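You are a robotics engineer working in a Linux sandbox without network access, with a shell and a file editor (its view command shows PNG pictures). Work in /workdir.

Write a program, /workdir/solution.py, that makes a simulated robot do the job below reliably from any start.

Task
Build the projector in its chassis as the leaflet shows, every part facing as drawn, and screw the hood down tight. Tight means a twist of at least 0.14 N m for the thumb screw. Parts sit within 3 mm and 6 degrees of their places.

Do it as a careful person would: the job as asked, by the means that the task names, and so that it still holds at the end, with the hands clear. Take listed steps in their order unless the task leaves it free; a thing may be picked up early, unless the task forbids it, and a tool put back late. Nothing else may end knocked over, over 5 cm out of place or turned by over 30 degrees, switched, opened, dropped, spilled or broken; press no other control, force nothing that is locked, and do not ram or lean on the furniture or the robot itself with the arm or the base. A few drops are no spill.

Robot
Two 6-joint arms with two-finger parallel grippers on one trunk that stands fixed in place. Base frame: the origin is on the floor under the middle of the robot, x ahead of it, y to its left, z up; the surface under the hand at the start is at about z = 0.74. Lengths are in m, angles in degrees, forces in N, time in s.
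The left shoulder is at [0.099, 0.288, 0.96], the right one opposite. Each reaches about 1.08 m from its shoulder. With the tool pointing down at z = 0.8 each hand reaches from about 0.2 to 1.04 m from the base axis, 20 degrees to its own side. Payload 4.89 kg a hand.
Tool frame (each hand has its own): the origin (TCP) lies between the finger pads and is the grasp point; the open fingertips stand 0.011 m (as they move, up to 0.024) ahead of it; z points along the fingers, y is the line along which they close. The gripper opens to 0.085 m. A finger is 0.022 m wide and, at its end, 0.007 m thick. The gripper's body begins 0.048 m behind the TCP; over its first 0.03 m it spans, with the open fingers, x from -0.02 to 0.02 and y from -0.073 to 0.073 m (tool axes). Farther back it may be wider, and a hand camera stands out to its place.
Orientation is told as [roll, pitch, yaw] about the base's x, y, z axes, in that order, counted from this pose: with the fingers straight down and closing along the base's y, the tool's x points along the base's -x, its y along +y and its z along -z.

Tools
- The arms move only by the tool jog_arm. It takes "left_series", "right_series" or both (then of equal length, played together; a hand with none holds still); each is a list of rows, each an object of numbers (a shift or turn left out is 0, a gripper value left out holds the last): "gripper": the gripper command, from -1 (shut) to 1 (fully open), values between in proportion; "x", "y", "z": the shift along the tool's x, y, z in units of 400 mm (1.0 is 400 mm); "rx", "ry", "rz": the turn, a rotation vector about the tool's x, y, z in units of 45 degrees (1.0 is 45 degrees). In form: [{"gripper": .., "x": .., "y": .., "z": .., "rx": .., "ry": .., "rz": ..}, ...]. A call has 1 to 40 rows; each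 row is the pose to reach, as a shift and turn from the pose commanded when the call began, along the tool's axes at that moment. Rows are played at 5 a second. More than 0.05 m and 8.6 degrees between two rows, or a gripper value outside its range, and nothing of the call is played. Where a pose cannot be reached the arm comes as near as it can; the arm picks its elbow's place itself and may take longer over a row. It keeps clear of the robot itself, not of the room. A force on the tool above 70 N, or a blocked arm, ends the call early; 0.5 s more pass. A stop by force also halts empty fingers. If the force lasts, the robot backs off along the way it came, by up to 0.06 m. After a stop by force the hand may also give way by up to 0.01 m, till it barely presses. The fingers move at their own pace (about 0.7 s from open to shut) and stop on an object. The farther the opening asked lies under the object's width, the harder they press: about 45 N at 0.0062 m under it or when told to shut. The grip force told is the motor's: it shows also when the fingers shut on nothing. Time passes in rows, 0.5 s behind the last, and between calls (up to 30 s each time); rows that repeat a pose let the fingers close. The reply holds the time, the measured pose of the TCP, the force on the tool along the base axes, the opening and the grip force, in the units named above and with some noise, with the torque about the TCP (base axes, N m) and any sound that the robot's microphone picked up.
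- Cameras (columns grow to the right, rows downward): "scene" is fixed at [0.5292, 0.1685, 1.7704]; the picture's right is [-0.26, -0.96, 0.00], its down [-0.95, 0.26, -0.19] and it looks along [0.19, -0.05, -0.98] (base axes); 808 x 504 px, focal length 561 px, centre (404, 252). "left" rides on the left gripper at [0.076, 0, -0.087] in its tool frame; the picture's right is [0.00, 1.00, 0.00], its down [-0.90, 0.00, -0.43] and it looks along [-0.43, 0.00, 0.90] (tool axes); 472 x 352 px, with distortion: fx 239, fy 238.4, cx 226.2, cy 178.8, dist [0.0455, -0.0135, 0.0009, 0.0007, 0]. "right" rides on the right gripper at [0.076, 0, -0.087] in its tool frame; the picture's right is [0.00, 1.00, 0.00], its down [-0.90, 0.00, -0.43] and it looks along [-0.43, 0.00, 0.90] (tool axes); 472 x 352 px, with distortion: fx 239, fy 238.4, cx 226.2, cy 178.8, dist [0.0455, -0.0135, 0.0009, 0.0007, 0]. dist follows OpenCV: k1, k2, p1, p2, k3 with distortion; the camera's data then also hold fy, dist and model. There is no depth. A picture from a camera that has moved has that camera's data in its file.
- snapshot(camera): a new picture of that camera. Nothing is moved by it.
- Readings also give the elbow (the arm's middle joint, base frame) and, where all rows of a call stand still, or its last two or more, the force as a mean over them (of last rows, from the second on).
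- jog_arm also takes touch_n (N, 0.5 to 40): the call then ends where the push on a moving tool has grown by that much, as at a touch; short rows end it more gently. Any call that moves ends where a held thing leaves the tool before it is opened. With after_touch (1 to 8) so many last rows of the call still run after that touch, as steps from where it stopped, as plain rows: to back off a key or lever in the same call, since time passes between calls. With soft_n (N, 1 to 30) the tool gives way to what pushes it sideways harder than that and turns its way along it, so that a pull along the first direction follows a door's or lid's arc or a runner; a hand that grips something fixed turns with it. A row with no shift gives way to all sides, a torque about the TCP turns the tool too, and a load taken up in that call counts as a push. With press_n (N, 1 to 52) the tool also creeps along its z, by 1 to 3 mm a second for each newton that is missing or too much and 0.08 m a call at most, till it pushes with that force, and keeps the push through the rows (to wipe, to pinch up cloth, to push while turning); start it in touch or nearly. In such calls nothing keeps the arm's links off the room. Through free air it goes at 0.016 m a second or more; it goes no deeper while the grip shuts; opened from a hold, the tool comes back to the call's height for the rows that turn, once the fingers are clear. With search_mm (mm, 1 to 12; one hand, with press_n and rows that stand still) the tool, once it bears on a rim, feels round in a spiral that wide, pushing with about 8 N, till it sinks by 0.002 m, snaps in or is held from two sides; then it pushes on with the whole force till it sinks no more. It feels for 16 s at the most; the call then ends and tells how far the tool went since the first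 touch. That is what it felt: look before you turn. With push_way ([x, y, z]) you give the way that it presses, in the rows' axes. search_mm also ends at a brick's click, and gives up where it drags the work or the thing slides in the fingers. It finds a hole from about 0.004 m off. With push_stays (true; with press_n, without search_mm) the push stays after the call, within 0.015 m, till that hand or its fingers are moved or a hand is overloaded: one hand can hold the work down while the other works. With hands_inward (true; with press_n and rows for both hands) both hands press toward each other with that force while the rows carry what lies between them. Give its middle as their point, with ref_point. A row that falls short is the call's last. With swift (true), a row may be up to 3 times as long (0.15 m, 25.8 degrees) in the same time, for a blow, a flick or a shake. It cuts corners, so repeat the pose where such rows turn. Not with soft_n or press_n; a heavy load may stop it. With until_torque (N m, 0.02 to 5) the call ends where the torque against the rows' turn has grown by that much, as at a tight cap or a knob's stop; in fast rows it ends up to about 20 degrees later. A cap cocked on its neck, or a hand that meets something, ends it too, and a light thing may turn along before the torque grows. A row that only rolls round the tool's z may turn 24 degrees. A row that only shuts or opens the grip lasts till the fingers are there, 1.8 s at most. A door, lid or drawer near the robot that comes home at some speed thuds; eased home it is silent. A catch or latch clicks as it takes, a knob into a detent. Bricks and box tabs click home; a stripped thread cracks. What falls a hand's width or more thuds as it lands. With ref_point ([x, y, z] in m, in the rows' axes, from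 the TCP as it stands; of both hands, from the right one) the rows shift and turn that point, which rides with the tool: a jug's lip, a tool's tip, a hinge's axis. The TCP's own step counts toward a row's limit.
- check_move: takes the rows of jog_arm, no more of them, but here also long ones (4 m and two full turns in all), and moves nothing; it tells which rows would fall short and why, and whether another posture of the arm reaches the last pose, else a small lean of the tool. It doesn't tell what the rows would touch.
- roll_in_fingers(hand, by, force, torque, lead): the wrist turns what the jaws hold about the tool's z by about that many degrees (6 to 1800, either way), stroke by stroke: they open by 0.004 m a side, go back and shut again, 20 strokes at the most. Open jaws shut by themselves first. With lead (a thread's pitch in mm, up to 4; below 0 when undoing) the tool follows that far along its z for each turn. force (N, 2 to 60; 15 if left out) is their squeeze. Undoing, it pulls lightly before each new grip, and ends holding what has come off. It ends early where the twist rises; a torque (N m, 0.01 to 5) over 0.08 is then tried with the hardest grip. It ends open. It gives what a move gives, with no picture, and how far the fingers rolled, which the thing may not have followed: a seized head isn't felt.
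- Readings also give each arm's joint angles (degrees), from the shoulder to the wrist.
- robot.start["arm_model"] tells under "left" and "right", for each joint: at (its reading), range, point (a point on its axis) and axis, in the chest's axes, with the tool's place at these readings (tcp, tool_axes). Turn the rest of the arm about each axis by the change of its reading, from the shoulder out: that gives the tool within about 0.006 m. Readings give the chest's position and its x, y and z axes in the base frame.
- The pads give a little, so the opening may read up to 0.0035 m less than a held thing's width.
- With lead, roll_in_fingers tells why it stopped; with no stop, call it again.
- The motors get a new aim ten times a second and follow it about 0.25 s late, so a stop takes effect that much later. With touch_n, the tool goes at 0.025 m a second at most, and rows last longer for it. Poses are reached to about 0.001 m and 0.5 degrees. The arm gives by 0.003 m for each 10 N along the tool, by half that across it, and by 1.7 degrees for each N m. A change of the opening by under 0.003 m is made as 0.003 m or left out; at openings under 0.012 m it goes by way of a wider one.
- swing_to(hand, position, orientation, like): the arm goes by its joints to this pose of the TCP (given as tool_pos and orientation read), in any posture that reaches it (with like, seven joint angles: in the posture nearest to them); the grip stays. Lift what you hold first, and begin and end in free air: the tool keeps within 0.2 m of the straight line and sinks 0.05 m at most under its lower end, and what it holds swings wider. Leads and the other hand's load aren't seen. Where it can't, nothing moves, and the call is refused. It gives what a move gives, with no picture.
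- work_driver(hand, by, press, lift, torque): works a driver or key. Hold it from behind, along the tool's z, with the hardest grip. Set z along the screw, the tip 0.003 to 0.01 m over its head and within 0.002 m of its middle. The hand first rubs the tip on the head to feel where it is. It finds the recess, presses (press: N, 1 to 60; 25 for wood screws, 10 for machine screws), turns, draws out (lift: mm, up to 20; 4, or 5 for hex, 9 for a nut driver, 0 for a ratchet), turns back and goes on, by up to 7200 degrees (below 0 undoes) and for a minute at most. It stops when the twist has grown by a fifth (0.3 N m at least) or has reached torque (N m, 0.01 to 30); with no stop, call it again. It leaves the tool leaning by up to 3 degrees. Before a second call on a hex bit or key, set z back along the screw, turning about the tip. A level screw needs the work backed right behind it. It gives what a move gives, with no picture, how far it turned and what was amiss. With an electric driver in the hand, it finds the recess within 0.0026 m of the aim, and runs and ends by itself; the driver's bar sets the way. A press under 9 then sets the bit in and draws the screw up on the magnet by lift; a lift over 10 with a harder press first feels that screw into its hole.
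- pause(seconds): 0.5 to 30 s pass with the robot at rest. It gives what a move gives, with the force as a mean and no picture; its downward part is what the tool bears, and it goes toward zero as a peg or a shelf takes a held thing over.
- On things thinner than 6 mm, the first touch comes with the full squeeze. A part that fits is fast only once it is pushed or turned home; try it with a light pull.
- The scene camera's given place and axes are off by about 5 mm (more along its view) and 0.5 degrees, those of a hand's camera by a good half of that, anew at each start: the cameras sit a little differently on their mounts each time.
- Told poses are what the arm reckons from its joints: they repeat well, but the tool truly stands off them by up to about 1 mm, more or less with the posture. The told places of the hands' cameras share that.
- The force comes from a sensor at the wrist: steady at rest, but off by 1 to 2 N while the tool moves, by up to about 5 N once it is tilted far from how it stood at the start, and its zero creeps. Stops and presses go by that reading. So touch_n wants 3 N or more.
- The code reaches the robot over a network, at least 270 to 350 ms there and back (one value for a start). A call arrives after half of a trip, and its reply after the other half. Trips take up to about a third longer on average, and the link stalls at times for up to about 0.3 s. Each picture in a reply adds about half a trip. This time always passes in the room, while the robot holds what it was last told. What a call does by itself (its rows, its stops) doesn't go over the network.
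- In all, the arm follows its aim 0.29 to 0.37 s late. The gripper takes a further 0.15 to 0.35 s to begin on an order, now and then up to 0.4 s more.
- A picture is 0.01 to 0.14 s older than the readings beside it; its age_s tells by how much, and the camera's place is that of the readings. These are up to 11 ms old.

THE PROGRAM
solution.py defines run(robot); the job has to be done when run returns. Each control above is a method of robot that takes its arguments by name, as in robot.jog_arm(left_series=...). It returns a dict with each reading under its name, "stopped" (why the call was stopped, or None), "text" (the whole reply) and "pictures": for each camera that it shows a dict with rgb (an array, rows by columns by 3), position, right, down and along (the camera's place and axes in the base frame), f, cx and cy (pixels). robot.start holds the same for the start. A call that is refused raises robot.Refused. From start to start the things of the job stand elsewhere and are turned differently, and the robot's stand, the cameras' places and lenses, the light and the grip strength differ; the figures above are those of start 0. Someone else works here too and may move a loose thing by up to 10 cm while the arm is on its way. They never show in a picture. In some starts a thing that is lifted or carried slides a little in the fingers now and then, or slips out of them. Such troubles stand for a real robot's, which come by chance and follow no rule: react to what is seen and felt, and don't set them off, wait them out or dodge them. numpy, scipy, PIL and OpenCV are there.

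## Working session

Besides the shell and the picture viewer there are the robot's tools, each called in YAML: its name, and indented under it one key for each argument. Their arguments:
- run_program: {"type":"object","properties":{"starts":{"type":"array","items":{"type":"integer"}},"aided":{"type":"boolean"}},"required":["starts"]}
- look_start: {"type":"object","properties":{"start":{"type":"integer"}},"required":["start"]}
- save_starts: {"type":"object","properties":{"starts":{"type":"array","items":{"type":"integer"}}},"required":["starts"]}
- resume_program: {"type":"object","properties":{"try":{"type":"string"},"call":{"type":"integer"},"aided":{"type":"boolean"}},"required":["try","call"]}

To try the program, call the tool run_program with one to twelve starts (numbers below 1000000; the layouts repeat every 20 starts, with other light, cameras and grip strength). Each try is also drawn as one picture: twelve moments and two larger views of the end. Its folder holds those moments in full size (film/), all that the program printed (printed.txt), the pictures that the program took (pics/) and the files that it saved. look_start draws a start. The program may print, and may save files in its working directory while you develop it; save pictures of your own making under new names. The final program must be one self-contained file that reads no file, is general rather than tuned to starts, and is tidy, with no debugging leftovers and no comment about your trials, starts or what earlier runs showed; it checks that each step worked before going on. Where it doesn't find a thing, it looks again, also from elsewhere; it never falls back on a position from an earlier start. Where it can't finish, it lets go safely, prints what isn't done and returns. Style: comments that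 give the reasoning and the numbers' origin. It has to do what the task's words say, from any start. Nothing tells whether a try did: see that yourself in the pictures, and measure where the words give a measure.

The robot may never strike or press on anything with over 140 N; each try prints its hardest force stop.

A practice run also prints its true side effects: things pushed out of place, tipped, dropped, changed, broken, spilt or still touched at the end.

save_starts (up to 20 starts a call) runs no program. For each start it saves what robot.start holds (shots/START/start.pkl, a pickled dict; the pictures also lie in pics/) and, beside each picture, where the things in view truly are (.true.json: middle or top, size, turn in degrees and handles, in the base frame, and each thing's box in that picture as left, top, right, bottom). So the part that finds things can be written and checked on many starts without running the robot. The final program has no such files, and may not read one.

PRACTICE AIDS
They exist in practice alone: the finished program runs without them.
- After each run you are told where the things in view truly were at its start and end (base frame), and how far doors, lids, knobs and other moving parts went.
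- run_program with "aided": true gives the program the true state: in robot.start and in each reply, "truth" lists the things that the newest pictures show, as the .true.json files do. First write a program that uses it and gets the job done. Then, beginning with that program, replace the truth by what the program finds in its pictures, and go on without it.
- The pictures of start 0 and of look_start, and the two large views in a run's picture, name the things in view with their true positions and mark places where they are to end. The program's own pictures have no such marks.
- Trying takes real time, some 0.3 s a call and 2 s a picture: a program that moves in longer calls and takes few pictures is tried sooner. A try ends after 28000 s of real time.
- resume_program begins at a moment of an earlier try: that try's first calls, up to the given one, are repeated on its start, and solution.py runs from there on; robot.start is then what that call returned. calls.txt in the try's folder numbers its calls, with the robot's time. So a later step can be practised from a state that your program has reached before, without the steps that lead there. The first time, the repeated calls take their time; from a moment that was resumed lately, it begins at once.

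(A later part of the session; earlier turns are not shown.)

```bash
cd /workdir/dev; cat src/00_head.py src/10_geometry.py src/20_things.py
```

```text
"""Builds the projector of the leaflet in its chassis and screws the hood down.

The program knows what each thing looks like, as a few convex solids with their colours,
but not where it is. It finds the things with the hand cameras: first by colour, then to a
fraction of a millimetre by their edges. Each part is then brought to its seat by one loop:
look where it is, plan a grip that suits both that place and the seat, carry it, and look
again. The same loop serves when a part has been moved, has slipped out of the fingers, or
has to be put down and taken anew because no single grip will do.

Lengths are in mm and angles in degrees, except in the calls to the robot.
"""
import itertools
from collections import namedtuple
from contextlib import suppress
from functools import cached_property, lru_cache, partial

import cv2
import numpy as np
from scipy.optimize import linear_sum_assignment
from scipy.spatial import ConvexHull, cKDTree
from scipy.spatial.transform import Rotation
X, Y, Z = np.eye(3)
LOT = np.random.default_rng(0)


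# ---------------------------------------------------------------------------
# Poses (4 x 4 matrices) and shapes
# ---------------------------------------------------------------------------

def pose(at=(0, 0, 0), turn=(0, 0, 0)):
    """The pose with this origin and this rotation vector, or a stack of such poses."""
    at, turn = np.broadcast_arrays(at, turn)
    result = np.tile(np.eye(4), at.shape[:-1] + (1, 1))
    result[..., :3, :3] = Rotation.from_rotvec(np.array(turn, float), degrees=True).as_matrix()
    result[..., :3, 3] = at
    return result


def inverse(frame):
    return np.linalg.inv(frame)


def carry(frame, points):
    """Points given in a frame, in that frame's parent."""
    return np.asarray(points) @ frame[:3, :3].T + frame[:3, 3]


def carry_each(frames, points):
    """The same for a stack of frames: one row of points for each."""
    return points @ frames[:, :3, :3].transpose(0, 2, 1) + frames[:, None, :3, 3]


def moved(frame, shift=(0, 0, 0), turn=(0, 0, 0)):
    """A pose shifted along, and turned in place about, its parent's axes."""
    result = pose(frame[..., :3, 3] + shift, turn)
    result[..., :3, :3] = result[..., :3, :3] @ frame[..., :3, :3]
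    return result


def difference(start, end):
    """The shift and turn with which `moved` takes start to end."""
    turn = Rotation.from_matrix(end[:3, :3] @ start[:3, :3].T).as_rotvec(degrees=True)
    return end[:3, 3] - start[:3, 3], turn


def apart(start, end):
    """The distance and the angle between two poses."""
    return tuple(float(np.linalg.norm(v)) for v in difference(start, end))


def unit(vectors):
    return vectors / np.maximum(np.linalg.norm(vectors, axis=-1, keepdims=True), 1e-9)


def angle(a, b):
    return np.degrees(np.arccos(np.clip(np.sum(unit(a) * unit(b), axis=-1), -1, 1)))


def turn_onto(a, b):
    """The shortest rotation vector that takes direction a to direction b."""
    axis = np.cross(a, b)
    if np.linalg.norm(axis) < 1e-9:
        axis = np.cross(a, np.eye(3)[np.argmin(np.abs(a))])
    return unit(axis) * angle(a, b)


class Solid:
    """The convex hull of some corners, in one paint."""

    def __init__(self, corners, paint):
        self.corners = np.asarray(corners, float)
        self.paint = paint

    def at(self, frame):
        return Solid(carry(frame, self.corners), self.paint)

    @cached_property
    def faces_and_edges(self):
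        """Face planes, and edges as (corner, corner, face, face)."""
        hull = ConvexHull(self.corners)
        planes, face = np.unique(hull.equations.round(4) + 0.0, axis=0, return_inverse=True)
        edges = [(*np.delete(hull.simplices[i], k), face[i], face[j])
                 for i, row in enumerate(hull.neighbors) for k, j in enumerate(row)
                 if face[i] < face[j]]
        return planes, np.array(edges)


def span(size):
    """A pair is taken as it is, a number as a width about zero."""
    return (-size / 2, size / 2) if np.isscalar(size) else size


def prism(outline, heights, paint, axis=2):
    """An outline drawn out along an axis; it is given in the two axes that follow that one."""
    return Solid(np.roll([(h, *p) for h in span(heights) for p in outline], axis, axis=1), paint)


def box(x, y, z, paint):
    return prism(list(itertools.product(span(x), span(y))), z, paint)


def rod(radius, heights, paint, centre=(0, 0), axis=2, sides=20):
    turns = np.arange(sides) * 2 * np.pi / sides
    return prism(np.c_[np.cos(turns), np.sin(turns)] * radius + centre, heights, paint, axis)


def slab(length, width, radius, heights, paint):
    """A box whose upright edges are rounded."""
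    turns = np.radians([0, 22.5, 45, 67.5, 90])
    arc = np.c_[np.cos(turns), np.sin(turns)] * radius + (length / 2 - radius, width / 2 - radius)
    return prism(np.vstack([arc * s for s in itertools.product((1, -1), repeat=2)]), heights, paint)


def all_round(count):
    """Directions spread evenly over the sphere, along a spiral with the golden angle."""
    z = 1 - (2 * np.arange(count) + 1) / count
    turn = np.arange(count) * np.pi * (3 - 5 ** 0.5)
    return np.c_[np.sqrt(1 - z ** 2) * np.cos(turn), np.sqrt(1 - z ** 2) * np.sin(turn), z]


def rays_onto(eye, target, radius, count):
    """A square of rays, so many a side, that covers a ball round the target."""
    steps = np.linspace(-radius, radius, count)
    grid = np.stack(np.meshgrid(steps, steps, [0]), axis=-1).reshape(-1, 3)
    return unit(carry(pose(target, turn_onto(Z, eye - target)), grid) - eye)


SIGHT_LINES = cKDTree(all_round(150))
ASPECT_POINTS = 96
Edges = namedtuple('Edges', 'points tangents normals crease')
Aspects = namedtuple('Aspects', 'points normals paints area')


class Shape:
    """A rigid body made of solids."""

    def __init__(self, solids, spacing=1.5):
        self.solids = solids
        self.spacing = spacing
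        self.corners = np.vstack([s.corners for s in solids])
        self.radius = np.linalg.norm(self.corners, axis=1).max()
        self.middles = np.array([s.corners.mean(axis=0) for s in solids])
        self.radii = np.array([np.linalg.norm(s.corners - m, axis=1).max()
                               for s, m in zip(solids, self.middles)])

    @cached_property
    def edges(self):
        """Points along all edges, each with its edge's direction and its two faces' normals."""
        rows = []
        for solid in self.solids:
            planes, edges = solid.faces_and_edges
            for i, j, left, right in edges:
                a, b = solid.corners[[i, j]]
                count = max(1, round(np.linalg.norm(b - a) / self.spacing))
                rows += [(a + (b - a) * (k + 0.5) / count, b - a, planes[left, :3], planes[right, :3])
                         for k in range(count)]
        rows = np.array(rows)
        # The facets of a round surface meet at under 35 degrees; they only show as its outline.
        return Edges(rows[:, 0], unit(rows[:, 1]), rows[:, 2:], angle(rows[:, 2], rows[:, 3]) > 35)

    @cached_property
    def skin(self):
        """Points all over the surface, at most two spacings apart."""
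        step = 2 * self.spacing
        points = []
        for solid in self.solids:
            axes = [np.linspace(low, high, int(np.ceil((high - low) / step)) + 1)
                    for low, high in zip(solid.corners.min(axis=0), solid.corners.max(axis=0))]
            grid = np.stack(np.meshgrid(*axes), axis=-1).reshape(-1, 3)
            planes = solid.faces_and_edges[0]
            heights = grid @ planes[:, :3].T + planes[:, 3]
            face, height = heights.argmax(axis=1), heights.max(axis=1)
            near = (height > -0.7 * step) & (height < 0.3 * step)
            points.append((grid - height[:, None] * planes[face, :3])[near])
        return np.vstack(points)

    @cached_property
    def aspects(self):
        """From each of SIGHT_LINES: evenly spread points of what shows, and its area."""
        rows, count = [], 40
        for line in SIGHT_LINES.data:
            eye = 20 * self.radius * line
            rays = rays_onto(eye, np.zeros(3), self.radius, count)
            hits = cast(eye, rays, [(self, pose())])
            found = np.flatnonzero(hits.body == 0)
            some = LOT.permutation(found[np.linspace(0, len(found) - 1, ASPECT_POINTS).astype(int)])
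            rows.append((eye + rays[some] * hits.distance[some, None], hits.normal[some],
                         hits.paint[some], len(found) * (2 * self.radius / (count - 1)) ** 2))
        return Aspects(*map(np.array, zip(*rows)))


Hits = namedtuple('Hits', 'distance body paint normal')


def cast(eye, rays, bodies):
    """What unit rays from one point hit first among (shape, pose) pairs."""
    count = len(rays)
    hits = Hits(np.full(count, np.inf), np.full(count, -1), np.zeros(count, int), np.tile(Z, (count, 1)))
    for number, (shape, frame) in enumerate(bodies):
        start = carry(inverse(frame), eye)
        near = np.flatnonzero(start @ start - (rays @ (frame[:3, 3] - eye)) ** 2 < shape.radius ** 2)
        if not len(near):
            continue
        local = rays[near] @ frame[:3, :3]
        for solid, middle, radius in zip(shape.solids, shape.middles - start, shape.radii):
            some = np.flatnonzero((local @ middle) ** 2 > middle @ middle - radius ** 2)
            if not len(some):
                continue
            planes = solid.faces_and_edges[0]
            slope = planes[:, :3] @ local[some].T + 1e-12
            reach = -(planes[:, :3] @ start + planes[:, 3])[:, None] / slope
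            entries = np.where(slope < 0, reach, -np.inf)
            entry = entries.max(axis=0)
            hit = ((entry > 0) & (entry < np.where(slope > 0, reach, np.inf).min(axis=0))
                   & (entry < hits.distance[near[some]]))
            index = near[some[hit]]
            hits.distance[index] = entry[hit]
            hits.body[index] = number
            hits.paint[index] = PAINT_NUMBER[solid.paint]
            hits.normal[index] = planes[entries[:, hit].argmax(axis=0), :3] @ frame[:3, :3].T
    return hits
# ---------------------------------------------------------------------------
# What the things look like
# ---------------------------------------------------------------------------

# Colours are those of pictures scaled so that the table has its colour below. Each paint has two
# tints: for faces that look up, and for upright ones, which get less light. A tint is the usual
# RGB and the scatter of its `looks`. A mirror may show anything, so its paint counts as unknown.
PAINTS = {
    'unknown': ((100, 100, 100, 1.00, 0.50, 0.50), (100, 100, 100, 1.00, 0.50, 0.50)),
    'table': ((90, 130, 160, 0.18, 0.04, 0.02), (90, 130, 160, 0.18, 0.04, 0.02)),
    'gripper': ((50, 50, 50, 0.50, 0.06, 0.02), (43, 44, 42, 0.50, 0.06, 0.02)),
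    'yellow': ((194, 160, 70, 0.16, 0.10, 0.04), (128, 106, 47, 0.26, 0.25, 0.08)),
    'bin': ((170, 140, 50, 0.35, 0.15, 0.05), (150, 120, 40, 0.35, 0.15, 0.05)),
    'chassis': ((75, 78, 78, 0.22, 0.04, 0.02), (42, 44, 44, 0.35, 0.04, 0.02)),
    'brass': ((160, 132, 50, 0.32, 0.25, 0.09), (85, 66, 22, 0.36, 0.28, 0.10)),
    'steel': ((188, 192, 185, 0.27, 0.07, 0.02), (78, 90, 98, 0.33, 0.17, 0.03)),
    'between fins': ((60, 63, 62, 0.60, 0.12, 0.03), (50, 54, 55, 0.65, 0.12, 0.03)),
    'dark': ((32, 35, 37, 0.50, 0.10, 0.03), (32, 35, 37, 0.50, 0.10, 0.03)),
    'white': ((235, 238, 225, 0.18, 0.04, 0.02), (140, 145, 139, 0.32, 0.07, 0.02)),
    'print': ((200, 200, 184, 0.30, 0.04, 0.02), (200, 200, 184, 0.30, 0.04, 0.02)),
    'black': ((66, 69, 69, 0.23, 0.04, 0.02), (31, 34, 37, 0.23, 0.11, 0.02)),
    'grey': ((97, 101, 102, 0.25, 0.04, 0.02), (67, 70, 69, 0.27, 0.06, 0.02)),
    'blue': ((84, 130, 191, 0.18, 0.06, 0.02), (42, 74, 118, 0.24, 0.11, 0.02)),
    'orange': ((215, 126, 63, 0.16, 0.14, 0.05), (114, 62, 25, 0.29, 0.21, 0.08)),
    'red': ((179, 75, 65, 0.16, 0.12, 0.07), (100, 38, 26, 0.24, 0.18, 0.11)),
    'green': ((62, 118, 76, 0.16, 0.09, 0.07), (40, 67, 37, 0.22, 0.20, 0.08)),
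    'ribbed': ((170, 170, 160, 0.25, 0.08, 0.03), (92, 95, 87, 0.30, 0.10, 0.03)),
    'screen': ((60, 48, 25, 0.35, 0.20, 0.09), (33, 26, 15, 0.28, 0.30, 0.08)),
    'led': ((230, 200, 60, 0.20, 0.20, 0.07), (140, 122, 40, 0.30, 0.35, 0.12)),
}
PAINT_NUMBER = {name: number for number, name in enumerate(PAINTS)}
UNKNOWN = PAINT_NUMBER['unknown']
TINT_COLOURS, TINT_SCATTER = np.hsplit(np.vstack(list(PAINTS.values())).astype('f4'), 2)

# All sizes below were measured in close pictures and agree with the gripper's readings.
# Edges are a little rounded, which makes a block look this much smaller than it is.
ROUNDING = 0.5
FLOOR = 10          # the chassis floor over the table, as it lies in its jig
POSTS = ((85, 52), (-85, -52))
RACK_FLOOR, RACK_SLOTS = 4.7, (-80, -40, 0, 40, 80)
HOOD_HEIGHT = 51
PITCH, THREAD_LENGTH = 0.8, 5       # M5; a screw drops into its post till this much is left to turn
HEAD_WIDTH = 22
SCREW_HOME = HOOD_HEIGHT / 2 + 9    # the middle of a tight screw's head over that of the hood

# The seats in the chassis: place, turn, the part's foot and the height of the guides round it.
# The light goes along +x from the lamp to the mirror, and from there along -y through the lens.
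SEATS = {
    'lamp': ((-76, 28), 0, (28, 44), 10),
    'funnel': ((-39, 28), 0, (32, 46), 10),
    'first fresnel lens': ((-6, 28), 0, (5, 52), 16),
    'second fresnel lens': ((36, 28), 0, (5, 52), 16),
    'picture panel': ((15, 28), 0, (5, 52), 16),
    'mirror': ((68, 28), 45, (5, 52), 16),
    'lens unit': ((68, -40), 0, (32, 28), 8),
    'board': ((2, -46), 90, (5, 56), 16),
    'fan': ((-56, -34), 0, (12, 40), 10),
}


def block(size, paint):
    return box(*(np.array(size) - ROUNDING), paint)


def guides(frame, foot, height, play, paint):
    """The two U-shaped guides, with chamfered mouths, that hold the ends of a part."""
    wall, arm, chamfer = 2.5, 5.6, (1.2, 2.5)
    x, y = np.array(foot) / 2 + play

    def section(inner, side):
        return np.array([(inner, 0), (inner + wall, 0), (inner + wall, height),
                         (inner + chamfer[0], height), (inner, height - chamfer[1])]) * (side, 1)

    solids = []
    for end in (1, -1):
        solids.append(prism(section(y, end), 2 * (x + wall), paint, axis=0))
        solids += [prism(section(x, side)[:, ::-1], (end * (y - play - arm), end * (y + wall)), paint, axis=1)
                   for side in (1, -1)]
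    return [solid.at(frame) for solid in solids]


def framed(paint, *pane):
    """A plate of 5 x 52 x 44: a pane in a frame of 5 mm bars."""
    return [*pane, *(box(4.7, 51.7, (17 * s, 21.85 * s), paint) for s in (1, -1)),
            *(box(4.7, (21 * s, 25.85 * s), 43.7, paint) for s in (1, -1))]


def turns_about(axis, count):
    return pose(turn=np.outer(np.arange(count) * 360 / count, axis))


HALF_TURNS = pose(turn=[0 * Z, 180 * Z, 180 * X, 180 * Y])
QUARTER_TURNS = pose(turn=Rotation.create_group('O').as_rotvec(degrees=True))
ALL_SIDES = (Z, -Z, X, -X, Y, -Y)

# A way to grip: between the two faces of a box (centre, size) that lie across one axis,
# of which the pads have to cover at least so many square millimetres.
Clamp = namedtuple('Clamp', 'axis size centre cost cover', defaults=((0, 0, 0), 0, 8))


class Kind:
    """A sort of thing.

    `alike` are the turns that leave it looking the same, `sides` the directions in it that can
    point up while it rests on the table; the first one does when it stands as it should, and
    the first `steady` of them are fit to put it down on.
    """

    def __init__(self, solids, alike=HALF_TURNS[:1], sides=(Z,), clamps=(), spacing=1.5, steady=6):
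        self.shape = Shape(solids, spacing)
        self.alike = alike
        self.sides, self.steady = np.array(sides), steady
        self.clamps = clamps

    def resting(self, side):
        """Its pose on a table at z = 0 with that side up."""
        return pose(-Z * (self.shape.corners @ side).min(), turn_onto(side, Z))


def block_kind(solids, size, costs, alike=HALF_TURNS[:1]):
    """A part that can lie on any side and be gripped across any axis."""
    return Kind(solids, alike, ALL_SIDES, [Clamp(axis, size, cost=cost) for axis, cost in enumerate(costs)])


# The jig is known by the dark chassis in it, for which a patch stands in till that has been found.
JIG = Kind([slab(244, 168, 8, (0, 6), 'yellow'), box(196, 130, (6, 9), 'chassis'),
            *(box(219, (71 * s, 76.5 * s), (6, 10), 'yellow') for s in (1, -1)),
            *(box((104 * s, 109.5 * s), (39.5 * t, 76.5 * t), (6, 10), 'yellow')
              for s in (1, -1) for t in (1, -1)),
            *(rod(4, (6, 9), 'steel', (115 * s, 0)) for s in (1, -1))],
           HALF_TURNS[:2], spacing=3)
CHASSIS = Kind([slab(204, 138, 7.6, (6, FLOOR), 'chassis'),
                *(box(180, (62.5 * s, 63.7 * s), (FLOOR, 17), 'chassis') for s in (1, -1)),
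                *(box((95.4 * s, 96.6 * s), 112, (FLOOR, 17), 'chassis') for s in (1, -1)),
                *(rod(6.5, (FLOOR, 58), 'brass', post) for post in POSTS),
                *(rod(3.8, (57, 58.02), 'dark', post) for post in POSTS),
                *(guide for place, turn, foot, height in SEATS.values()
                  for guide in guides(pose((*place, FLOOR), turn * Z), foot, height, 0.5, 'chassis'))],
               spacing=2.5)
RACK = Kind([slab(200, 72, 4, (0, RACK_FLOOR), 'yellow'),
             *(guide for x in RACK_SLOTS
               for guide in guides(pose((x, 0, RACK_FLOOR)), (5, 56 if x == 80 else 52), 12.2, 0.8, 'yellow'))],
            spacing=2.5)
# The rack as it is first met, with plates in it that have yet to be told apart.
FULL_RACK = Kind(RACK.shape.solids + [box((x - 2.5, x + 2.5), 52, (RACK_FLOOR, 48), 'unknown') for x in RACK_SLOTS],
                 HALF_TURNS[:2], spacing=2.5)
STAND = Kind([slab(80, 32, 4, (0, 3), 'yellow'),
              *(rod(7, (3, 19), 'yellow', (x, 0)) for x in (25, -25)),
              *(rod(3, (18, 19.02), 'dark', (x, 0)) for x in (25, -25))], HALF_TURNS[:2])
LEAFLET = Kind([prism([(-96, 0), (96, 0), (48, 264)], 420, 'print', axis=0)], spacing=6)
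BIN = Kind([prism([(0, -70), (0, 70), (65, 70), (65, -40), (33, -70)], 95, 'bin', axis=1)], spacing=4)

# The parts have their origin in the middle and their axes as they stand in an unturned seat.
LAMP = block_kind([box((8, 13.7), 43.6, 42, 'steel'), box((-12.5, 8), 42, 39, 'dark'),
                   *(box((-14, 8), (y - 1, y + 1), 42, 'steel') for y in range(-21, 22, 6)),
                   box((13, 14), 18, (-7.8, 10.2), 'white'), rod(6.2, (13, 14.2), 'led', (0, 1.2), axis=0)],
                  (28, 44, 42), (0.3, 0, 0.3))
FUNNEL = block_kind([block((32, 46, 43), 'blue'),
                     prism([(-9, 9), (-9, -9), (11.2, 0)], (21, 21.5), 'white'),
                     box((15, 15.8), 42, (-18, 18.3), 'white'), box((-15, -15.8), 15, (-7.2, 8.7), 'white')],
                    (32, 46, 43), (0.6, 0, 0.1))
# Plates are best taken by their edges: that spares the pane and shows it to the hand's camera.
PLATE = (5, 52, 44), (0.5, 0, 0.1)
FRESNEL = block_kind(framed('white', box(3, 48, 40, 'ribbed')), *PLATE, HALF_TURNS)
PANEL = block_kind(framed('orange', box(3, 48, 40, 'screen')), *PLATE, HALF_TURNS)
MIRROR = block_kind(framed('red', box((0, 1.5), 48, 40, 'red'), box((-1.5, 0), 48, 40, 'unknown')),
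                    *PLATE, HALF_TURNS[[0, 2]])
CHIPS = (((-16, -2), (-4, 10.5)), ((5, 15), (4, 10.5)), ((6, 14), (-9, -0.5)), ((-18, -2), (-14, -9.5)))
BOARD = block_kind([box(4.7, 55.7, 39.7, 'green'), *(box((2, 2.6), y, z, 'black') for y, z in CHIPS)],
                   (5, 56, 40), (0.5, 0, 0.1))
LENS = Kind([block((31.8, 28, 41), 'black'), rod(11.7, (-13, -38), 'black', (1.5, 0), axis=1),
             rod(11, (13, 13.8), 'dark', (1.5, 0), axis=1)],
            sides=(Z, -Z, X, -X, -Y),
            clamps=[Clamp(0, (32, 28, 41)), Clamp(2, (32, 28, 41), cost=0.1),
                    Clamp(1, (22, 52, 22), (0, -12, 1.5), 0.4)])
FAN = block_kind([block((12, 40, 40), 'black'), rod(18, 11.6, 'dark', axis=0), rod(7.5, 12, 'grey', axis=0)],
                 (12, 40, 40), (0.5, 0, 0),
                 np.vstack([turns_about(X, 4) @ half for half in HALF_TURNS[:2]]))
HOOD = Kind([slab(203.3, 137.4, 7.1, 50.8, 'white'), box(78, 14.4, (25, 43.2), 'grey'),
             *(rod(2.9, (25, 25.42), 'dark', post) for post in POSTS),
             box((54.3, 81.5), (-68, -68.72), (-25.4, 11), 'dark'),
             *(box((x - 0.9, x + 1.4), (-68, -68.72), (-12.5, 12.7), 'dark') for x in range(-78, -35, 6))],
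            clamps=[Clamp(1, (80, 16, 18), (0, 0, 34.5))], spacing=2.5)
# A screw's origin is the middle of its head. It may rest on its rim, on its head, or on rim and tip.
# It is held by its rim, or end to end; then it springs away unless the pads cover all round its axis.
SCREW = Kind([rod(10.7, 11.6, 'brass'), rod(5.8, (-9, -5), 'brass'), rod(2.1, (-22, -9), 'brass')],
             turns_about(Z, 24), (X, -Z, unit(np.array([1.8, 0, 1]))),
             [Clamp(1, (6, HEAD_WIDTH, 12), cover=16), Clamp(2, (6, 6, 28), (0, 0, -8), 0.5, 36)],
             spacing=1, steady=1)


# How much reason there is to look for a thing again.
UNDISTURBED, MAYBE_MOVED, ASTRAY = range(3)


class Thing:
    def __init__(self, name, kind, holder=None, seat=None):
        self.name, self.kind, self.shape = name, kind, kind.shape
        self.holder, self.seat = holder, seat   # what it belongs in, and its pose there
        self.pose = None        # where it was last known to be, in the base frame
        self.state = UNDISTURBED
        self.tumbled = False    # whether it has fallen, and no picture has shown since which side is up
        self.seated = False
        self.alarms = 0         # how often a picture has missed it in its place
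        self.mishaps = []       # the grips that have failed on it


# ---------------------------------------------------------------------------
# What the robot looks like
# ---------------------------------------------------------------------------

WIDE_OPEN = 85
PAD_WIDTH, PAD_LENGTH = 22, 37.5
CAMERA_AT = np.array([76, 0, -87])


def fingertip(gap):
    """How far the fingertips stand ahead of the TCP; they swing on links of 57.5 mm."""
    return np.sqrt(57.5 ** 2 - (gap / 2 - 5.6) ** 2) - 33


@lru_cache(None)
def gripper(gap, gape=0):
    """The fingers and the rest of the hand, with the room that they take in opening by `gape` a side."""
    inner, outer, tip = gap / 2, gap / 2 + gape, fingertip(gap)
    root = tip - PAD_LENGTH
    knuckle = np.array([(inner + 1, root), (outer + 14, root), (outer + 28, root - 5.5), (outer + 31, root - 10.5),
                        (61, -65), (66, -92), (35, -95), (7, -85)])
    fingers, body = [], []
    for s in (1, -1):
        fingers += [box(PAD_WIDTH, (s * inner, s * (outer + 7.5)), (root, tip), 'gripper'),
                    box(14, (s * (outer + 7.5), s * (outer + 13.5)), (root, tip - 6), 'gripper')]
        body.append(prism(knuckle * (s, 1), 36, 'gripper', axis=0))
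    body += [prism([(21, -48), (-21, -48), (40, -100), (-40, -100)], 30, 'gripper', axis=0),
             rod(38, (-125, -100), 'gripper', sides=12), box((-56, -28), 40, (-120, -82), 'gripper')]
    camera = [box((60, 96), 26, (-116, -80), 'gripper'), box((30, 60), 26, (-125, -100), 'gripper')]
    return Hand(Shape(fingers, 2), Shape(body + camera, 6), Shape(fingers + body))


Hand = namedtuple('Hand', 'fingers body in_view')
Posture = namedtuple('Posture', 'stretch roll possible links')
FULL_STRETCH = 817      # upper arm and forearm, from the arm model
LINK_RADIUS = 58


def shoulder_of(side):
    return np.array([60, 420 * side, 960])


def posture(side, tools):
    """How the left (side 1) or right (-1) arm stands for a stack of tool poses.

    The lengths are those of the arm model: the wrist lies 242 behind the TCP, 100 from the
    joint before it, and 134 beside the plane of the upper arm and forearm.
    """
    shoulder = shoulder_of(side)
    along = tools[:, :3, 2]
    wrist = tools[:, :3, 3] - 242 * along - shoulder
    radius = np.maximum(np.hypot(wrist[:, 0], wrist[:, 1]), 135)
    heading = np.arctan2(wrist[:, 1], wrist[:, 0]) + side * np.arcsin(134 / radius)
    across = np.c_[-np.sin(heading), np.cos(heading), 0 * heading]
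    link = unit(np.cross(along, across))
    joint = wrist - 100 * link
    forearm = joint + 134 * side * across
    stretch = np.linalg.norm(forearm, axis=1)
    roll = side * np.degrees(np.arctan2(-np.sum(link * tools[:, :3, 1], axis=1),
                                        -np.sum(link * tools[:, :3, 0], axis=1)))
    # The last joint ends at 175 degrees; an arm drawn in too far would meet itself or the trunk.
    possible = ((stretch < FULL_STRETCH - 3) & (np.abs(roll) < 171)
                & (np.hypot(forearm[:, 0], forearm[:, 1]) > 215) & (wrist[:, 0] > 220))
    links = np.stack([wrist + 90 * along, wrist + 45 * along, wrist, joint, (joint + forearm) / 2,
                      *(forearm * share for share in (1, 0.88, 0.76))], axis=1)
    return Posture(stretch, roll, possible, links + shoulder)
```

```bash
cd /workdir/dev; cat src/40_space.py src/50_arm.py
```

```text
# ---------------------------------------------------------------------------
# Room to move: ways for the hand, places to look from, and grips
# ---------------------------------------------------------------------------

class Setback(Exception):
    """A step didn't go as planned; it can be tried again after a new look."""


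class Cornered(Setback):
    """The fingers can't get at a thing."""


# Room kept beside and below the fingers (and their load), and beside and below the rest of the hand.
SNUG = (1, 0.3), (5, 3)
TIGHT = (2, 0.7), (8, 5)
ROOMY = (4, 3), (12, 10)
# Loose things may have been moved unseen, so a travelling hand reckons with the hood's height everywhere.
TRAVEL = (12, 18, 55), (20, 20, 55)
GAPE = 3    # how far each finger stands off a part, at the least, before and after the grip


class Relief:
    """How high things stand over each square millimetre of the table."""
    CORNER, SIZE = np.array([200, -800]), np.array([1200, 1600])

    def __init__(self, bodies, level, back):
        self.level = level
        self.heights = np.full(self.SIZE, level, 'f4')
        self.heights[int(back) - self.CORNER[0]:] = 2000
        self.widened = {}
        for shape, frame in bodies:
            for solid in shape.solids:
                self.add(solid, frame)

    def add(self, solid, frame):
        corners = carry(frame, solid.corners)[:, :2] - self.CORNER
        low, high = np.clip([corners.min(axis=0), corners.max(axis=0) + 1], 0, self.SIZE).astype(int)
        x, y = np.ogrid[low[0]:high[0], low[1]:high[1]]
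        top, bottom = np.inf, -np.inf
        for a, b, c, d in solid.faces_and_edges[0] @ inverse(frame):
            outside = a * (x + self.CORNER[0] + 0.5) + b * (y + self.CORNER[1] + 0.5) + d
            if c > -1e-4:
                top = np.minimum(top, -outside / max(c, 1e-6))
            else:
                bottom = np.maximum(bottom, -outside / c)
        patch = self.heights[low[0]:high[0], low[1]:high[1]]
        np.maximum(patch, np.where(top >= bottom, top, 0), out=patch, casting='unsafe')

    def around(self, points, margin):
        """The greatest height within that margin of each point; wide margins use coarser cells."""
        cell = 1 if margin < 8 else 4
        if margin not in self.widened:
            coarse = cv2.dilate(self.heights, np.ones((cell, cell)), anchor=(0, 0))[::cell, ::cell]
            disc = cv2.getStructuringElement(cv2.MORPH_ELLIPSE, (2 * (margin // cell) + 1,) * 2)
            self.widened[margin] = cv2.dilate(coarse, disc)
        x, y = (np.clip(points[..., i] - self.CORNER[i], 0, self.SIZE[i] - 1).astype(int) // cell for i in (0, 1))
        return self.widened[margin][x, y]

    def lack(self, points, beside, below, least=0):
        """By how much each row of points has to rise to have that room over things at least so high."""
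        return np.max(np.maximum(self.around(points, beside), self.level + least) + below - points[..., 2], axis=-1)

    def hand_lack(self, tools, hand, room):
        return np.concatenate([np.maximum(self.lack(carry_each(some, hand.fingers.skin), *room[0]),
                                          self.lack(carry_each(some, hand.body.skin), *room[1]))
                               for some in np.array_split(tools, len(tools) // 500 + 1)])

    def arm_lack(self, side, tools):
        return self.lack(posture(side, tools).links, LINK_RADIUS + 10, LINK_RADIUS + 10)

    def travel_lack(self, arm, tools):
        """By how much each tool pose has to rise for that arm to pass there as it is now."""
        # An empty hand gets the room to open and shut.
        hand = gripper(round(arm.gap)) if arm.load else gripper(10, (WIDE_OPEN - 10) / 2)
        lack = np.maximum(self.hand_lack(tools, hand, TRAVEL), self.arm_lack(arm.side, tools))
        if arm.load:
            lack = np.maximum(lack, self.lack(carry_each(tools @ arm.hold, arm.load.shape.skin), *TRAVEL[0]))
        return lack


DOWN = pose(turn=180 * Y)   # the tool with roll, pitch and yaw at zero


def aimed(at, along, spin):
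    """The tool spun about the vertical and then leant so that it points along a direction."""
    return pose(at, turn_onto(-Z, along)) @ pose(turn=spin * Z) @ DOWN


def spin_of(tool):
    upright = pose(turn=turn_onto(tool[:3, 2], -Z)) @ tool
    return np.degrees(np.arctan2(-upright[0, 1], upright[1, 1]))


def route(relief, arm, goal):
    """The lowest way to a goal, straight or bowed toward the robot, that stays over everything."""
    start = arm.pose
    distance = np.linalg.norm(goal[:3, 3] - start[:3, 3])
    short = (spin_of(goal) - spin_of(start) + 180) % 360 - 180
    ways = []
    # The last joint can't pass its stop, so the hand may have to spin the long way round.
    for bow, spin in itertools.product((0, 60, 130, 220), (short, short - np.copysign(360, short))):
        count = int(max((distance + 2 * bow) / 10, (abs(spin) + angle(start[:3, 2], goal[:3, 2])) / 4)) + 2
        blends = [(t, (1 - t) * start + t * goal) for t in np.linspace(0, 1, count)]
        tools = np.array([aimed(blend[:3, 3] - bow * np.sin(np.pi * t) * X, blend[:3, 2], spin_of(start) + t * spin)
                          for t, blend in blends])
        if np.abs(np.diff(posture(arm.side, tools).roll)).max() > 90:
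            continue
        lack = np.maximum(relief.travel_lack(arm, tools), 0)
        # Rise once and sink once, and a pose early and late, as the arm cuts corners.
        z = np.pad(tools[:, 2, 3] + lack, 1, mode='edge')
        tools[:, 2, 3] = np.minimum(np.maximum.accumulate(z)[2:], np.maximum.accumulate(z[::-1])[:1:-1])
        if posture(arm.side, tools).possible[3:].all():
            ways.append((0.3 * bow + lack.max(), tools))
            if lack.max() < 20:
                break
    if not ways:
        raise Setback(f'the {arm.name} hand finds no way to its goal')
    return [*min(ways, key=lambda way: way[0])[1], goal]


def viewpoint(world, arm, thing, frame, earlier, distance, rival):
    """The tool pose from which a thing shows best and most unlike in the earlier views, or None.

    With a rival pose, what counts most is that the two would look different from there.
    """
    # The thing should show near the picture's middle, which the fingers leave free.
    sight = pose(turn=-17 * Y)[:3, 2]
    target = frame[:3, 3]
    spin, lean, scale = np.array(list(itertools.product(range(0, 360, 15), (30, 15, -5, -22), (1, 1.3)))).T
    tools = (pose(target, np.outer(spin, Z)) @ pose(turn=np.outer(lean, Y)) @ DOWN
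             @ pose(-CAMERA_AT - distance * np.outer(scale, sight)))
    stance = posture(arm.side, tools)
    usable = stance.possible & (stance.stretch < FULL_STRETCH - 15) & (world.relief().travel_lack(arm, tools) <= 0)
    if not usable.any():
        return None
    eyes = carry_each(tools, CAMERA_AT[None])[:, 0]
    novelty = np.min([np.full(len(tools), 60)] + [angle(eyes - target, view.eye - target) for view in earlier], axis=0)
    effort = np.abs(stance.roll - posture(arm.side, arm.pose[None]).roll) / 10
    # A little chance keeps a look that has failed from being repeated just as it was.
    merit = np.where(usable, novelty - effort - 40 * scale - 0.5 * lean + LOT.uniform(0, 5, len(tools)), -np.inf)
    shortlist = np.argsort(-merit)[:min(usable.sum(), 30 if rival is None else 150)]
    others = world.bodies(thing)
    shown, telling = np.zeros((2, len(shortlist)))
    for i, eye in enumerate(eyes[shortlist]):
        rays = rays_onto(eye, target, thing.shape.radius, 14 if rival is None else 40)
        own = cast(eye, rays, [(thing.shape, frame)])
        free = own.distance < cast(eye, rays, others).distance + 2
        shown[i] = free.sum() / max(np.sum(own.body == 0), 1)
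        if rival is not None:
            telling[i] = np.sum(free & (own.paint != cast(eye, rays, [(thing.shape, rival)]).paint))
    return tools[shortlist[np.argmax(merit[shortlist] + 60 * shown + 200 * telling / max(telling.max(), 1))]]


Grips = namedtuple('Grips', 'poses widths costs')


def listed_places(kind, cells):
    """Places for a pad on a face: its heading, and how far its end's middle lies aside of the centre and past it."""
    thin = np.argmin(cells.max(axis=0))
    half = cells[:, thin].max() + 0.5
    for heading in np.radians(np.arange(0, 360, 15)):
        if kind is SCREW:
            yield from ((heading, 0, depth) for depth in (1, 3, 5))
            continue
        along, across = headed(heading)[:, thin]
        for aside in (-8, -4, 0, 4, 8):
            yield from ((heading, aside, depth) for depth in range(-16, 13, 4))
            if half < 7 and abs(along) > 0.4:
                # A flat part needs the pad's leading corner to come within a millimetre of the table.
                corner = PAD_WIDTH / 2 * abs(across) + aside * across * np.sign(along)
                yield heading, aside, (half - 1 - corner) / abs(along)


def random_places(kind, cells):
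    """Many more such places, each of which has some cell of the face near the pad's end."""
    for cell in LOT.choice(cells, 1500 if kind is SCREW else 5000):
        heading = LOT.uniform(0, 2 * np.pi)
        depth, aside = headed(heading) @ cell + LOT.uniform((0.5, -8), (6, 8))
        yield heading, aside, depth


def headed(heading):
    return np.array([[np.cos(heading), np.sin(heading)], [-np.sin(heading), np.cos(heading)]])


@lru_cache(None)
def grips(kind, places=listed_places):
    """The ways to hold a thing: tool poses in its frame, each with its width and with a cost for its flaws."""
    found = []
    for clamp in kind.clamps:
        normal, *face = np.roll(np.eye(3), -clamp.axis, axis=0)
        width, half = clamp.size[clamp.axis], np.array(face) @ clamp.size / 2
        cells = np.stack(np.meshgrid(*(np.arange(0.5 - h, h) for h in half)), axis=-1).reshape(-1, 2)
        for heading, aside, depth in places(kind, cells):
            along, across = headed(heading)
            behind = depth - cells @ along
            patch = cells[(behind > 0) & (behind < PAD_LENGTH) & (np.abs(cells @ across - aside) < PAD_WIDTH / 2)]
            # The palm begins a little over 48 behind the fingertips.
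            if len(patch) < clamp.cover or behind.max() > 48:
                continue
            # The pads resist a twist by the spread of their patch; the weight pulls at its distance.
            middle = patch.mean(axis=0)
            cost = (clamp.cost + 1.5 / min(np.linalg.norm(patch - middle, axis=1).mean(), 6)
                    + 0.02 * np.linalg.norm(middle) + 0.03 * abs(aside))
            tool = pose(clamp.centre + (aside * across + (depth - fingertip(width)) * along) @ face)
            tool[:3, :3] = np.c_[across @ face, normal, along @ face]
            tools = tool @ HALF_TURNS[:2]
            if width == HEAD_WIDTH:
                # The head is round, so any of its diameters will do.
                between = LOT.uniform(0, 15) if places is random_places else 0
                tools = np.vstack(kind.alike[:12, None] @ pose(turn=between * Z) @ tools)
            found += [(tool, width, cost) for tool in tools]
    if kind is HOOD:
        # The hood itself is in the way of all but steep grips that end above the foot of its handle.
        found = [grip for grip in found if grip[0][2, 2] < -0.8
                 and carry(grip[0], gripper(grip[1]).fingers.corners)[:, 2].min() > 28]
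    return Grips(*map(np.array, zip(*found)))


def some_of(choice, which):
    return Grips(*(column[which] for column in choice))


def wary(choice, thing):
    """The grips, those within 10 mm and 20 degrees of one that has failed on this thing made dearer."""
    for failed in thing.mishaps:
        off = inverse(failed) @ choice.poses
        alike = (np.linalg.norm(off[:, :3, 3], axis=1) < 10) & (Rotation.from_matrix(off[:, :3, :3]).magnitude() < 0.35)
        choice = choice._replace(costs=choice.costs + 0.5 * alike)
    return choice


def way_out(tools):
    """The steepest direction in which open fingers come off what is between them."""
    closing = tools[..., :3, 1]
    return unit(Z - closing[..., 2:] * closing)


def grip_costs(relief, kind, choice, frame, room=TIGHT):
    """For the left and the right arm, what each grip costs on a thing at that pose; infinity if it won't do."""
    tools = frame @ choice.poses
    lean, slant = angle(tools[:, :3, 2], -Z), angle(way_out(tools), Z)
    costs = np.full((2, len(tools)), np.inf)
    index = np.flatnonzero((lean < 62) & (slant < 40))
    rise = max(40, relief.lack(carry(frame, kind.shape.skin), *TRAVEL[0]))
    for row, side in zip(costs, (1, -1)):
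        low, high = (posture(side, pose(lift * Z) @ tools[index]) for lift in (0, rise))
        stretch = np.maximum(low.stretch, high.stretch)
        fine = (low.possible & (np.abs(low.roll) < 165) & (stretch < FULL_STRETCH - 8)
                & (relief.arm_lack(side, tools[index]) <= 0))
        row[index[fine]] = (0.8 * (lean[index] / 45) ** 2 + (slant[index] / 20) ** 2 + 0.2 * (stretch / 800) ** 4)[fine]
    for width in np.unique(choice.widths):
        index = np.flatnonzero(np.isfinite(costs).any(axis=0) & (choice.widths == width))
        hand = gripper(width, GAPE)
        costs[:, index[relief.hand_lack(tools[index], hand, room) > 0]] = np.inf
        index = index[np.isfinite(costs[:, index]).any(axis=0)]
        costs[:, index[relief.hand_lack(tools[index], hand, ROOMY) > 0]] += 0.4
        # Straight up is free wherever the grip is; a slanting way out has to be checked.
        index = index[slant[index] > 3]
        for back in (10, 20, 35):
            backed = moved(tools[index], back * way_out(tools[index])) if len(index) else tools[index]
            costs[:, index[relief.hand_lack(backed, hand, room) > 0]] = np.inf
    return costs


def in_reach(relief, kind, frame):
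    return np.isfinite(grip_costs(relief, kind, grips(kind), frame)).any()


def reaching_grips(relief, thing):
    """Grips that reach a thing where it is, with their costs for either arm.

    In a tight corner where no listed grip does, others are tried, at last with less room to spare.
    """
    for places, room in ((listed_places, TIGHT), (random_places, TIGHT), (random_places, SNUG)):
        choice = wary(grips(thing.kind, places), thing)
        costs = choice.costs + grip_costs(relief, thing.kind, choice, thing.pose, room)
        fine = np.isfinite(costs).any(axis=0)
        if fine.any():
            return some_of(choice, fine), costs[:, fine]
    raise Cornered(f'no grip reaches the {thing.name}')


Leg = namedtuple('Leg', 'arm grip width goal final')
REGRIP_COST = 2.5


def plan(world, thing, at_work, aside=False):
    """The next carry toward a thing's seat: straight there, or to a place on the table to take it anew.

    With `aside` it is always the latter.
    """
    kind, relief = thing.kind, world.relief(thing)

    def costs_at(places, choice):
        return np.reshape([grip_costs(relief, kind, choice, place) for place in places], (-1, 2, len(choice.costs)))

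    def detours():
        """Places to stop at, with the cost of the way on: straight to a seat, by more stops, or unknown."""
        stops, listed = world.resting_places(thing), wary(grips(kind), thing)
        seated = costs_at(seats, listed).min(axis=0, initial=np.inf)
        fitting = np.isfinite(seated).any(axis=0)
        for wanted in (fitting, fitting | (listed.costs < 1.5)) if fitting.any() else ():
            there, onward = costs_at(stops, some_of(listed, wanted)), seated[:, wanted]
            for _ in range(3):
                rest = REGRIP_COST + (there + listed.costs[wanted] + onward).min(axis=(1, 2), keepdims=True)
                onward = np.minimum(onward, (there + rest).min(axis=0, initial=np.inf))
            yield stops, rest
        if aside or fitting.any():
            yield stops, 5 * REGRIP_COST
            yield world.resting_places(thing, as_it_is=True), 5 * REGRIP_COST

    first, start = reaching_grips(relief, thing)
    start += [[0.3 * (arm is not at_work)] for arm in world.arms]
    seats = [] if aside else [thing.holder.pose @ thing.seat @ turn for turn in kind.alike if turn[2, 2] > 0.9]
    goals, totals = seats, start + costs_at(seats, first)
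    if totals.min(initial=np.inf) > start.min() + REGRIP_COST:
        for stops, rest in detours():
            by_stops = start + costs_at(stops, first) + rest
            if np.isfinite(by_stops).any():
                goals, totals = seats + stops, np.vstack([totals, by_stops])
                break
    if not np.isfinite(totals).any():
        raise Setback(f'no grip leads the {thing.name} to its seat')
    goal, arm, number = np.unravel_index(np.argmin(totals), totals.shape)
    return Leg(world.arms[arm], first.poses[number], first.widths[number], goals[goal], goal < len(seats))
# ---------------------------------------------------------------------------
# One arm, and what is known of the table
# ---------------------------------------------------------------------------

SQUEEZE = 7     # an opening this far under a part's width gives the full grip


class Arm:
    def __init__(self, robot, readings, name, side):
        self.robot, self.readings, self.name, self.side = robot, readings, name, side
        self.mount = pose()     # how the camera sits off its told pose
        self.zero = np.zeros(3)  # what makes its told places agree with the other arm's
        self.gain = np.ones(3)  # what undoes the camera's colour cast and exposure
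        self.load = None        # the thing in the fingers,
        self.hold = None        # its pose in the tool frame,
        self.width = None       # and the opening with which it was gripped

    def reading(self, name):
        return np.array(self.readings[f'{self.name}_{name}'], float)

    @property
    def pose(self):
        turn = Rotation.from_euler('xyz', self.reading('orientation'), degrees=True)
        return pose(1000 * self.reading('tool_pos') + self.zero, turn.as_rotvec(degrees=True)) @ DOWN

    @property
    def gap(self):
        return 1000 * float(self.reading('finger_gap'))

    def call(self, control, **arguments):
        """Works a control, keeps the readings, and notices if the load is gone."""
        try:
            reply = control(**arguments)
        except self.robot.Refused as refusal:
            raise Setback(f'the {self.name} arm refuses: {refusal}') from refusal
        self.readings.update(reply)
        if self.load:
            self.load.pose = self.pose @ self.hold
            if 'left the tool' in (reply['stopped'] or '') or self.gap < self.width - 3:
                thing, self.load = self.load, None
                thing.state, thing.tumbled = ASTRAY, True
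                raise Setback(f'the {thing.name} has slipped out of the fingers')
        return reply

    def jog(self, tools, **options):
        """Plays tool poses as rows; two more at the end let the arm, which lags, come to rest."""
        steps = [np.concatenate(difference(pose(), inverse(self.pose) @ tool)) for tool in tools]
        rows = [dict(zip(('x', 'y', 'z', 'rx', 'ry', 'rz'), (step / np.repeat([400, 45], 3)).tolist()))
                for step in steps]
        return self.call(self.robot.jog_arm, **{f'{self.name}_series': rows + 2 * rows[-1:]}, **options)

    def paced(self, path, stride):
        """Poses along a path from here, at most a stride and a row's turn apart."""
        path = [self.pose, *path]
        marks = np.cumsum([0] + [max(np.array(apart(*pair)) / (stride, 8)) + 1e-6 for pair in zip(path, path[1:])])
        tools = []
        for place in np.interp(np.linspace(0, marks[-1], int(marks[-1]) + 2)[1:-1], marks, range(len(path))):
            shift, turn = difference(path[int(place)], path[int(place) + 1])
            tools.append(moved(path[int(place)], place % 1 * shift, place % 1 * turn))
        return tools + path[-1:]

    def follow(self, path, stride=None):
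        """Moves along a path through free air, more slowly with a load."""
        tools = self.paced(path, stride or (25 if self.load else 42))
        # A call is kept short of the half turn at which a rotation vector flips.
        for first in range(0, len(tools), 20):
            rows = tools[first:first + 20]
            reply = self.jog(rows)
            if max(apart(self.pose, rows[-1])) > 8:
                raise Setback(f'the {self.name} arm is held up: {reply["stopped"] or "out of reach"}')

    def settle(self, goal):
        """Takes out what a move has left over; under 0.3 mm or degrees the joints' friction wins."""
        for _ in range(2):
            if max(apart(self.pose, goal)) > 0.3:
                self.jog(self.paced([goal], 5))

    def feel(self, goal, stride, force=5):
        """Goes straight toward a goal till it meets that force, and tells how far short it stopped."""
        self.jog(self.paced([goal], max(stride, apart(self.pose, goal)[0] / 36)), touch_n=force)
        return apart(self.pose, goal)[0]

    def wriggle_down(self, force, radius):
        """Presses straight down while feeling round for the way in."""
        self.jog([self.pose] * 3, press_n=force, search_mm=radius, push_way=(-self.pose[2, :3]).tolist())

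    def open_to(self, gap):
        if abs(self.gap - gap) > 1.5:
            command = float(np.clip(2 * gap / WIDE_OPEN - 1, -1, 1))
            self.call(self.robot.jog_arm, **{f'{self.name}_series': [{'gripper': command}]})

    def let_go(self, gape):
        """Opens by so much a side and draws the fingers off."""
        self.load = None
        self.open_to(self.gap + 2 * gape)
        self.follow([moved(self.pose, 35 * way_out(self.pose))], 8)

    def view(self):
        return View(self.robot.snapshot(camera=self.name)['pictures'][self.name], self)


class World:
    """The things of the job, as far as they have been found."""

    def __init__(self, robot):
        readings = dict(robot.start)
        self.arms = [Arm(robot, readings, 'left', 1), Arm(robot, readings, 'right', -1)]
        self.level = 740    # the table's height as the task gives it, till it has been measured
        self.table = None   # the outline of the table top
        self.jig, self.chassis, self.rack = Thing('jig', JIG), Thing('chassis', CHASSIS), Thing('rack', RACK)
        self.leaflet, self.stand, self.bin = Thing('leaflet', LEAFLET), Thing('stand', STAND), Thing('bin', BIN)
        # The parts stand in the order of the leaflet's steps.
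        self.parts = [Thing(name, kind, self.chassis, pose((*place, FLOOR + kind.clamps[0].size[2] / 2), turn * Z))
                      for (name, (place, turn, _, _)), kind
                      in zip(SEATS.items(), (LAMP, FUNNEL, FRESNEL, FRESNEL, PANEL, MIRROR, LENS, BOARD, FAN))]
        self.hood = Thing('hood', HOOD, self.chassis, pose((0, 0, FLOOR + HOOD_HEIGHT / 2)))
        self.screws = [Thing(f'{rank} thumb screw', SCREW, self.hood, pose((*post, SCREW_HOME + THREAD_LENGTH)))
                       for rank, post in zip(('first', 'second'), POSTS)]
        self.loose = [*self.parts, self.hood, *self.screws]
        self.things = [self.jig, self.chassis, self.rack, self.leaflet, self.stand, self.bin, *self.loose]
        self.last_relief = None, None

    def placed(self, *but):
        return [(thing.shape, thing.pose) for thing in self.things if thing.pose is not None and thing not in but]

    def bodies(self, *but):
        """All that may show in a picture, except these things."""
        return self.placed(*but) + [(self.table, pose(self.level * Z))]

    def relief(self, *but, also=()):
        """The heights of all that stands on the table, except these things."""
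        bodies = [*self.placed(*but, *(arm.load for arm in self.arms)), *also]
        state = b''.join(frame.tobytes() for _, frame in bodies)
        if state != self.last_relief[0]:
            # The leaflet stands at the back of the table; behind it comes the wall.
            back = 1350 if self.leaflet.pose is None else carry(self.leaflet.pose, LEAFLET.shape.corners)[:, 0].max()
            self.last_relief = state, Relief(bodies, self.level, back)
        return self.last_relief[1]

    def shut_in(self, thing):
        """Whether a part is under the hood, or the hood under a screw."""
        if thing is self.hood:
            return any(screw.seated for screw in self.screws)
        return thing in self.parts and thing.seated and apart(self.hood.pose, self.chassis.pose)[0] < 180

    def cramped(self, screw):
        """Whether the hood, once it is on, would keep the hands from a screw that lay 5 mm nearer to it."""
        toward = difference(screw.pose, self.chassis.pose)[0] * (1, 1, 0)
        if self.hood.seated or np.linalg.norm(toward) > 250:
            return False
        relief = self.relief(*self.loose, also=[(HOOD.shape, self.chassis.pose @ self.hood.seat)])
        return not in_reach(relief, SCREW, moved(screw.pose, 5 * unit(toward)))

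    def in_the_way(self, thing):
        """The fewest loose things that have to go for the fingers to get at this one, the highest first."""
        near = sorted((other for other in self.loose if other is not thing),
                      key=lambda other: apart(other.pose, thing.pose)[0] - other.shape.radius)
        for count in (1, 2, 3):
            for some in itertools.combinations(near[:4], count):
                if in_reach(self.relief(thing, *some), thing.kind, thing.pose):
                    some = {*some, *(screw for screw in self.screws if screw.seated and self.hood in some)}
                    return sorted(some, key=lambda other: -other.pose[2, 3])
        return []

    def unclear(self):
        """The things that have to be looked for before the work goes on, those that have fallen first."""
        return sorted((thing for thing in self.loose if thing.state and not self.shut_in(thing)),
                      key=lambda thing: -thing.state)

    def nearer_arm(self, thing):
        """The arm that is better placed for both a thing and the chassis."""
        return self.arms[0 if thing.pose[1, 3] + self.chassis.pose[1, 3] > 0 else 1]

    def disturb(self, thing):
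        """Notes that whatever is next to a thing may have been touched by it."""
        for other in self.loose:
            reach = other.shape.radius + thing.shape.radius + 40
            if np.linalg.norm((other.pose - thing.pose)[:2, 3]) < reach:
                other.state = max(other.state, MAYBE_MOVED)

    def inland(self, points):
        """How far points lie inside the table's edge."""
        planes = self.table.solids[0].faces_and_edges[0]
        planes = planes[np.abs(planes[:, 2]) < 0.5]
        return -(points @ planes[:, :3].T + planes[:, 3]).max(axis=-1)

    def free_spots(self, thing):
        """Bare places with room for a thing and a hand, those best in reach of both arms first."""
        spots = np.stack(np.meshgrid(range(440, 900, 15), range(-600, 600, 15), [self.level]), axis=-1).reshape(-1, 3)
        relief, radius = self.relief(thing), int(thing.shape.radius)
        room = sum((relief.around(spots, radius + spare) < self.level + 1) * (self.inland(spots) > radius + 15)
                   for spare in (4, 15, 30, 50)).astype(float)
        cost = np.linalg.norm((spots - (560, 0, self.level)) / (150, 100, 1), axis=1) - 1.2 * room
        return [frame[:3, 3] for frame in unlike(thing.kind, pose(spots[room > 0][np.argsort(cost[room > 0])][:400]),
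                                                 2, 120, 180)]

    def resting_places(self, thing, as_it_is=False):
        """Poses in which to put a thing down on the table: steady ones, or with the side up that is up now."""
        kind = thing.kind
        turned = [spin @ kind.resting(side) for side in ([thing.pose[2, :3]] if as_it_is else kind.sides[:kind.steady])
                  for spin in turns_about(Z, 8)]
        return [pose(spot) @ frame for spot in self.free_spots(thing) for frame in unlike(kind, turned, 48, 99, 20)]
```

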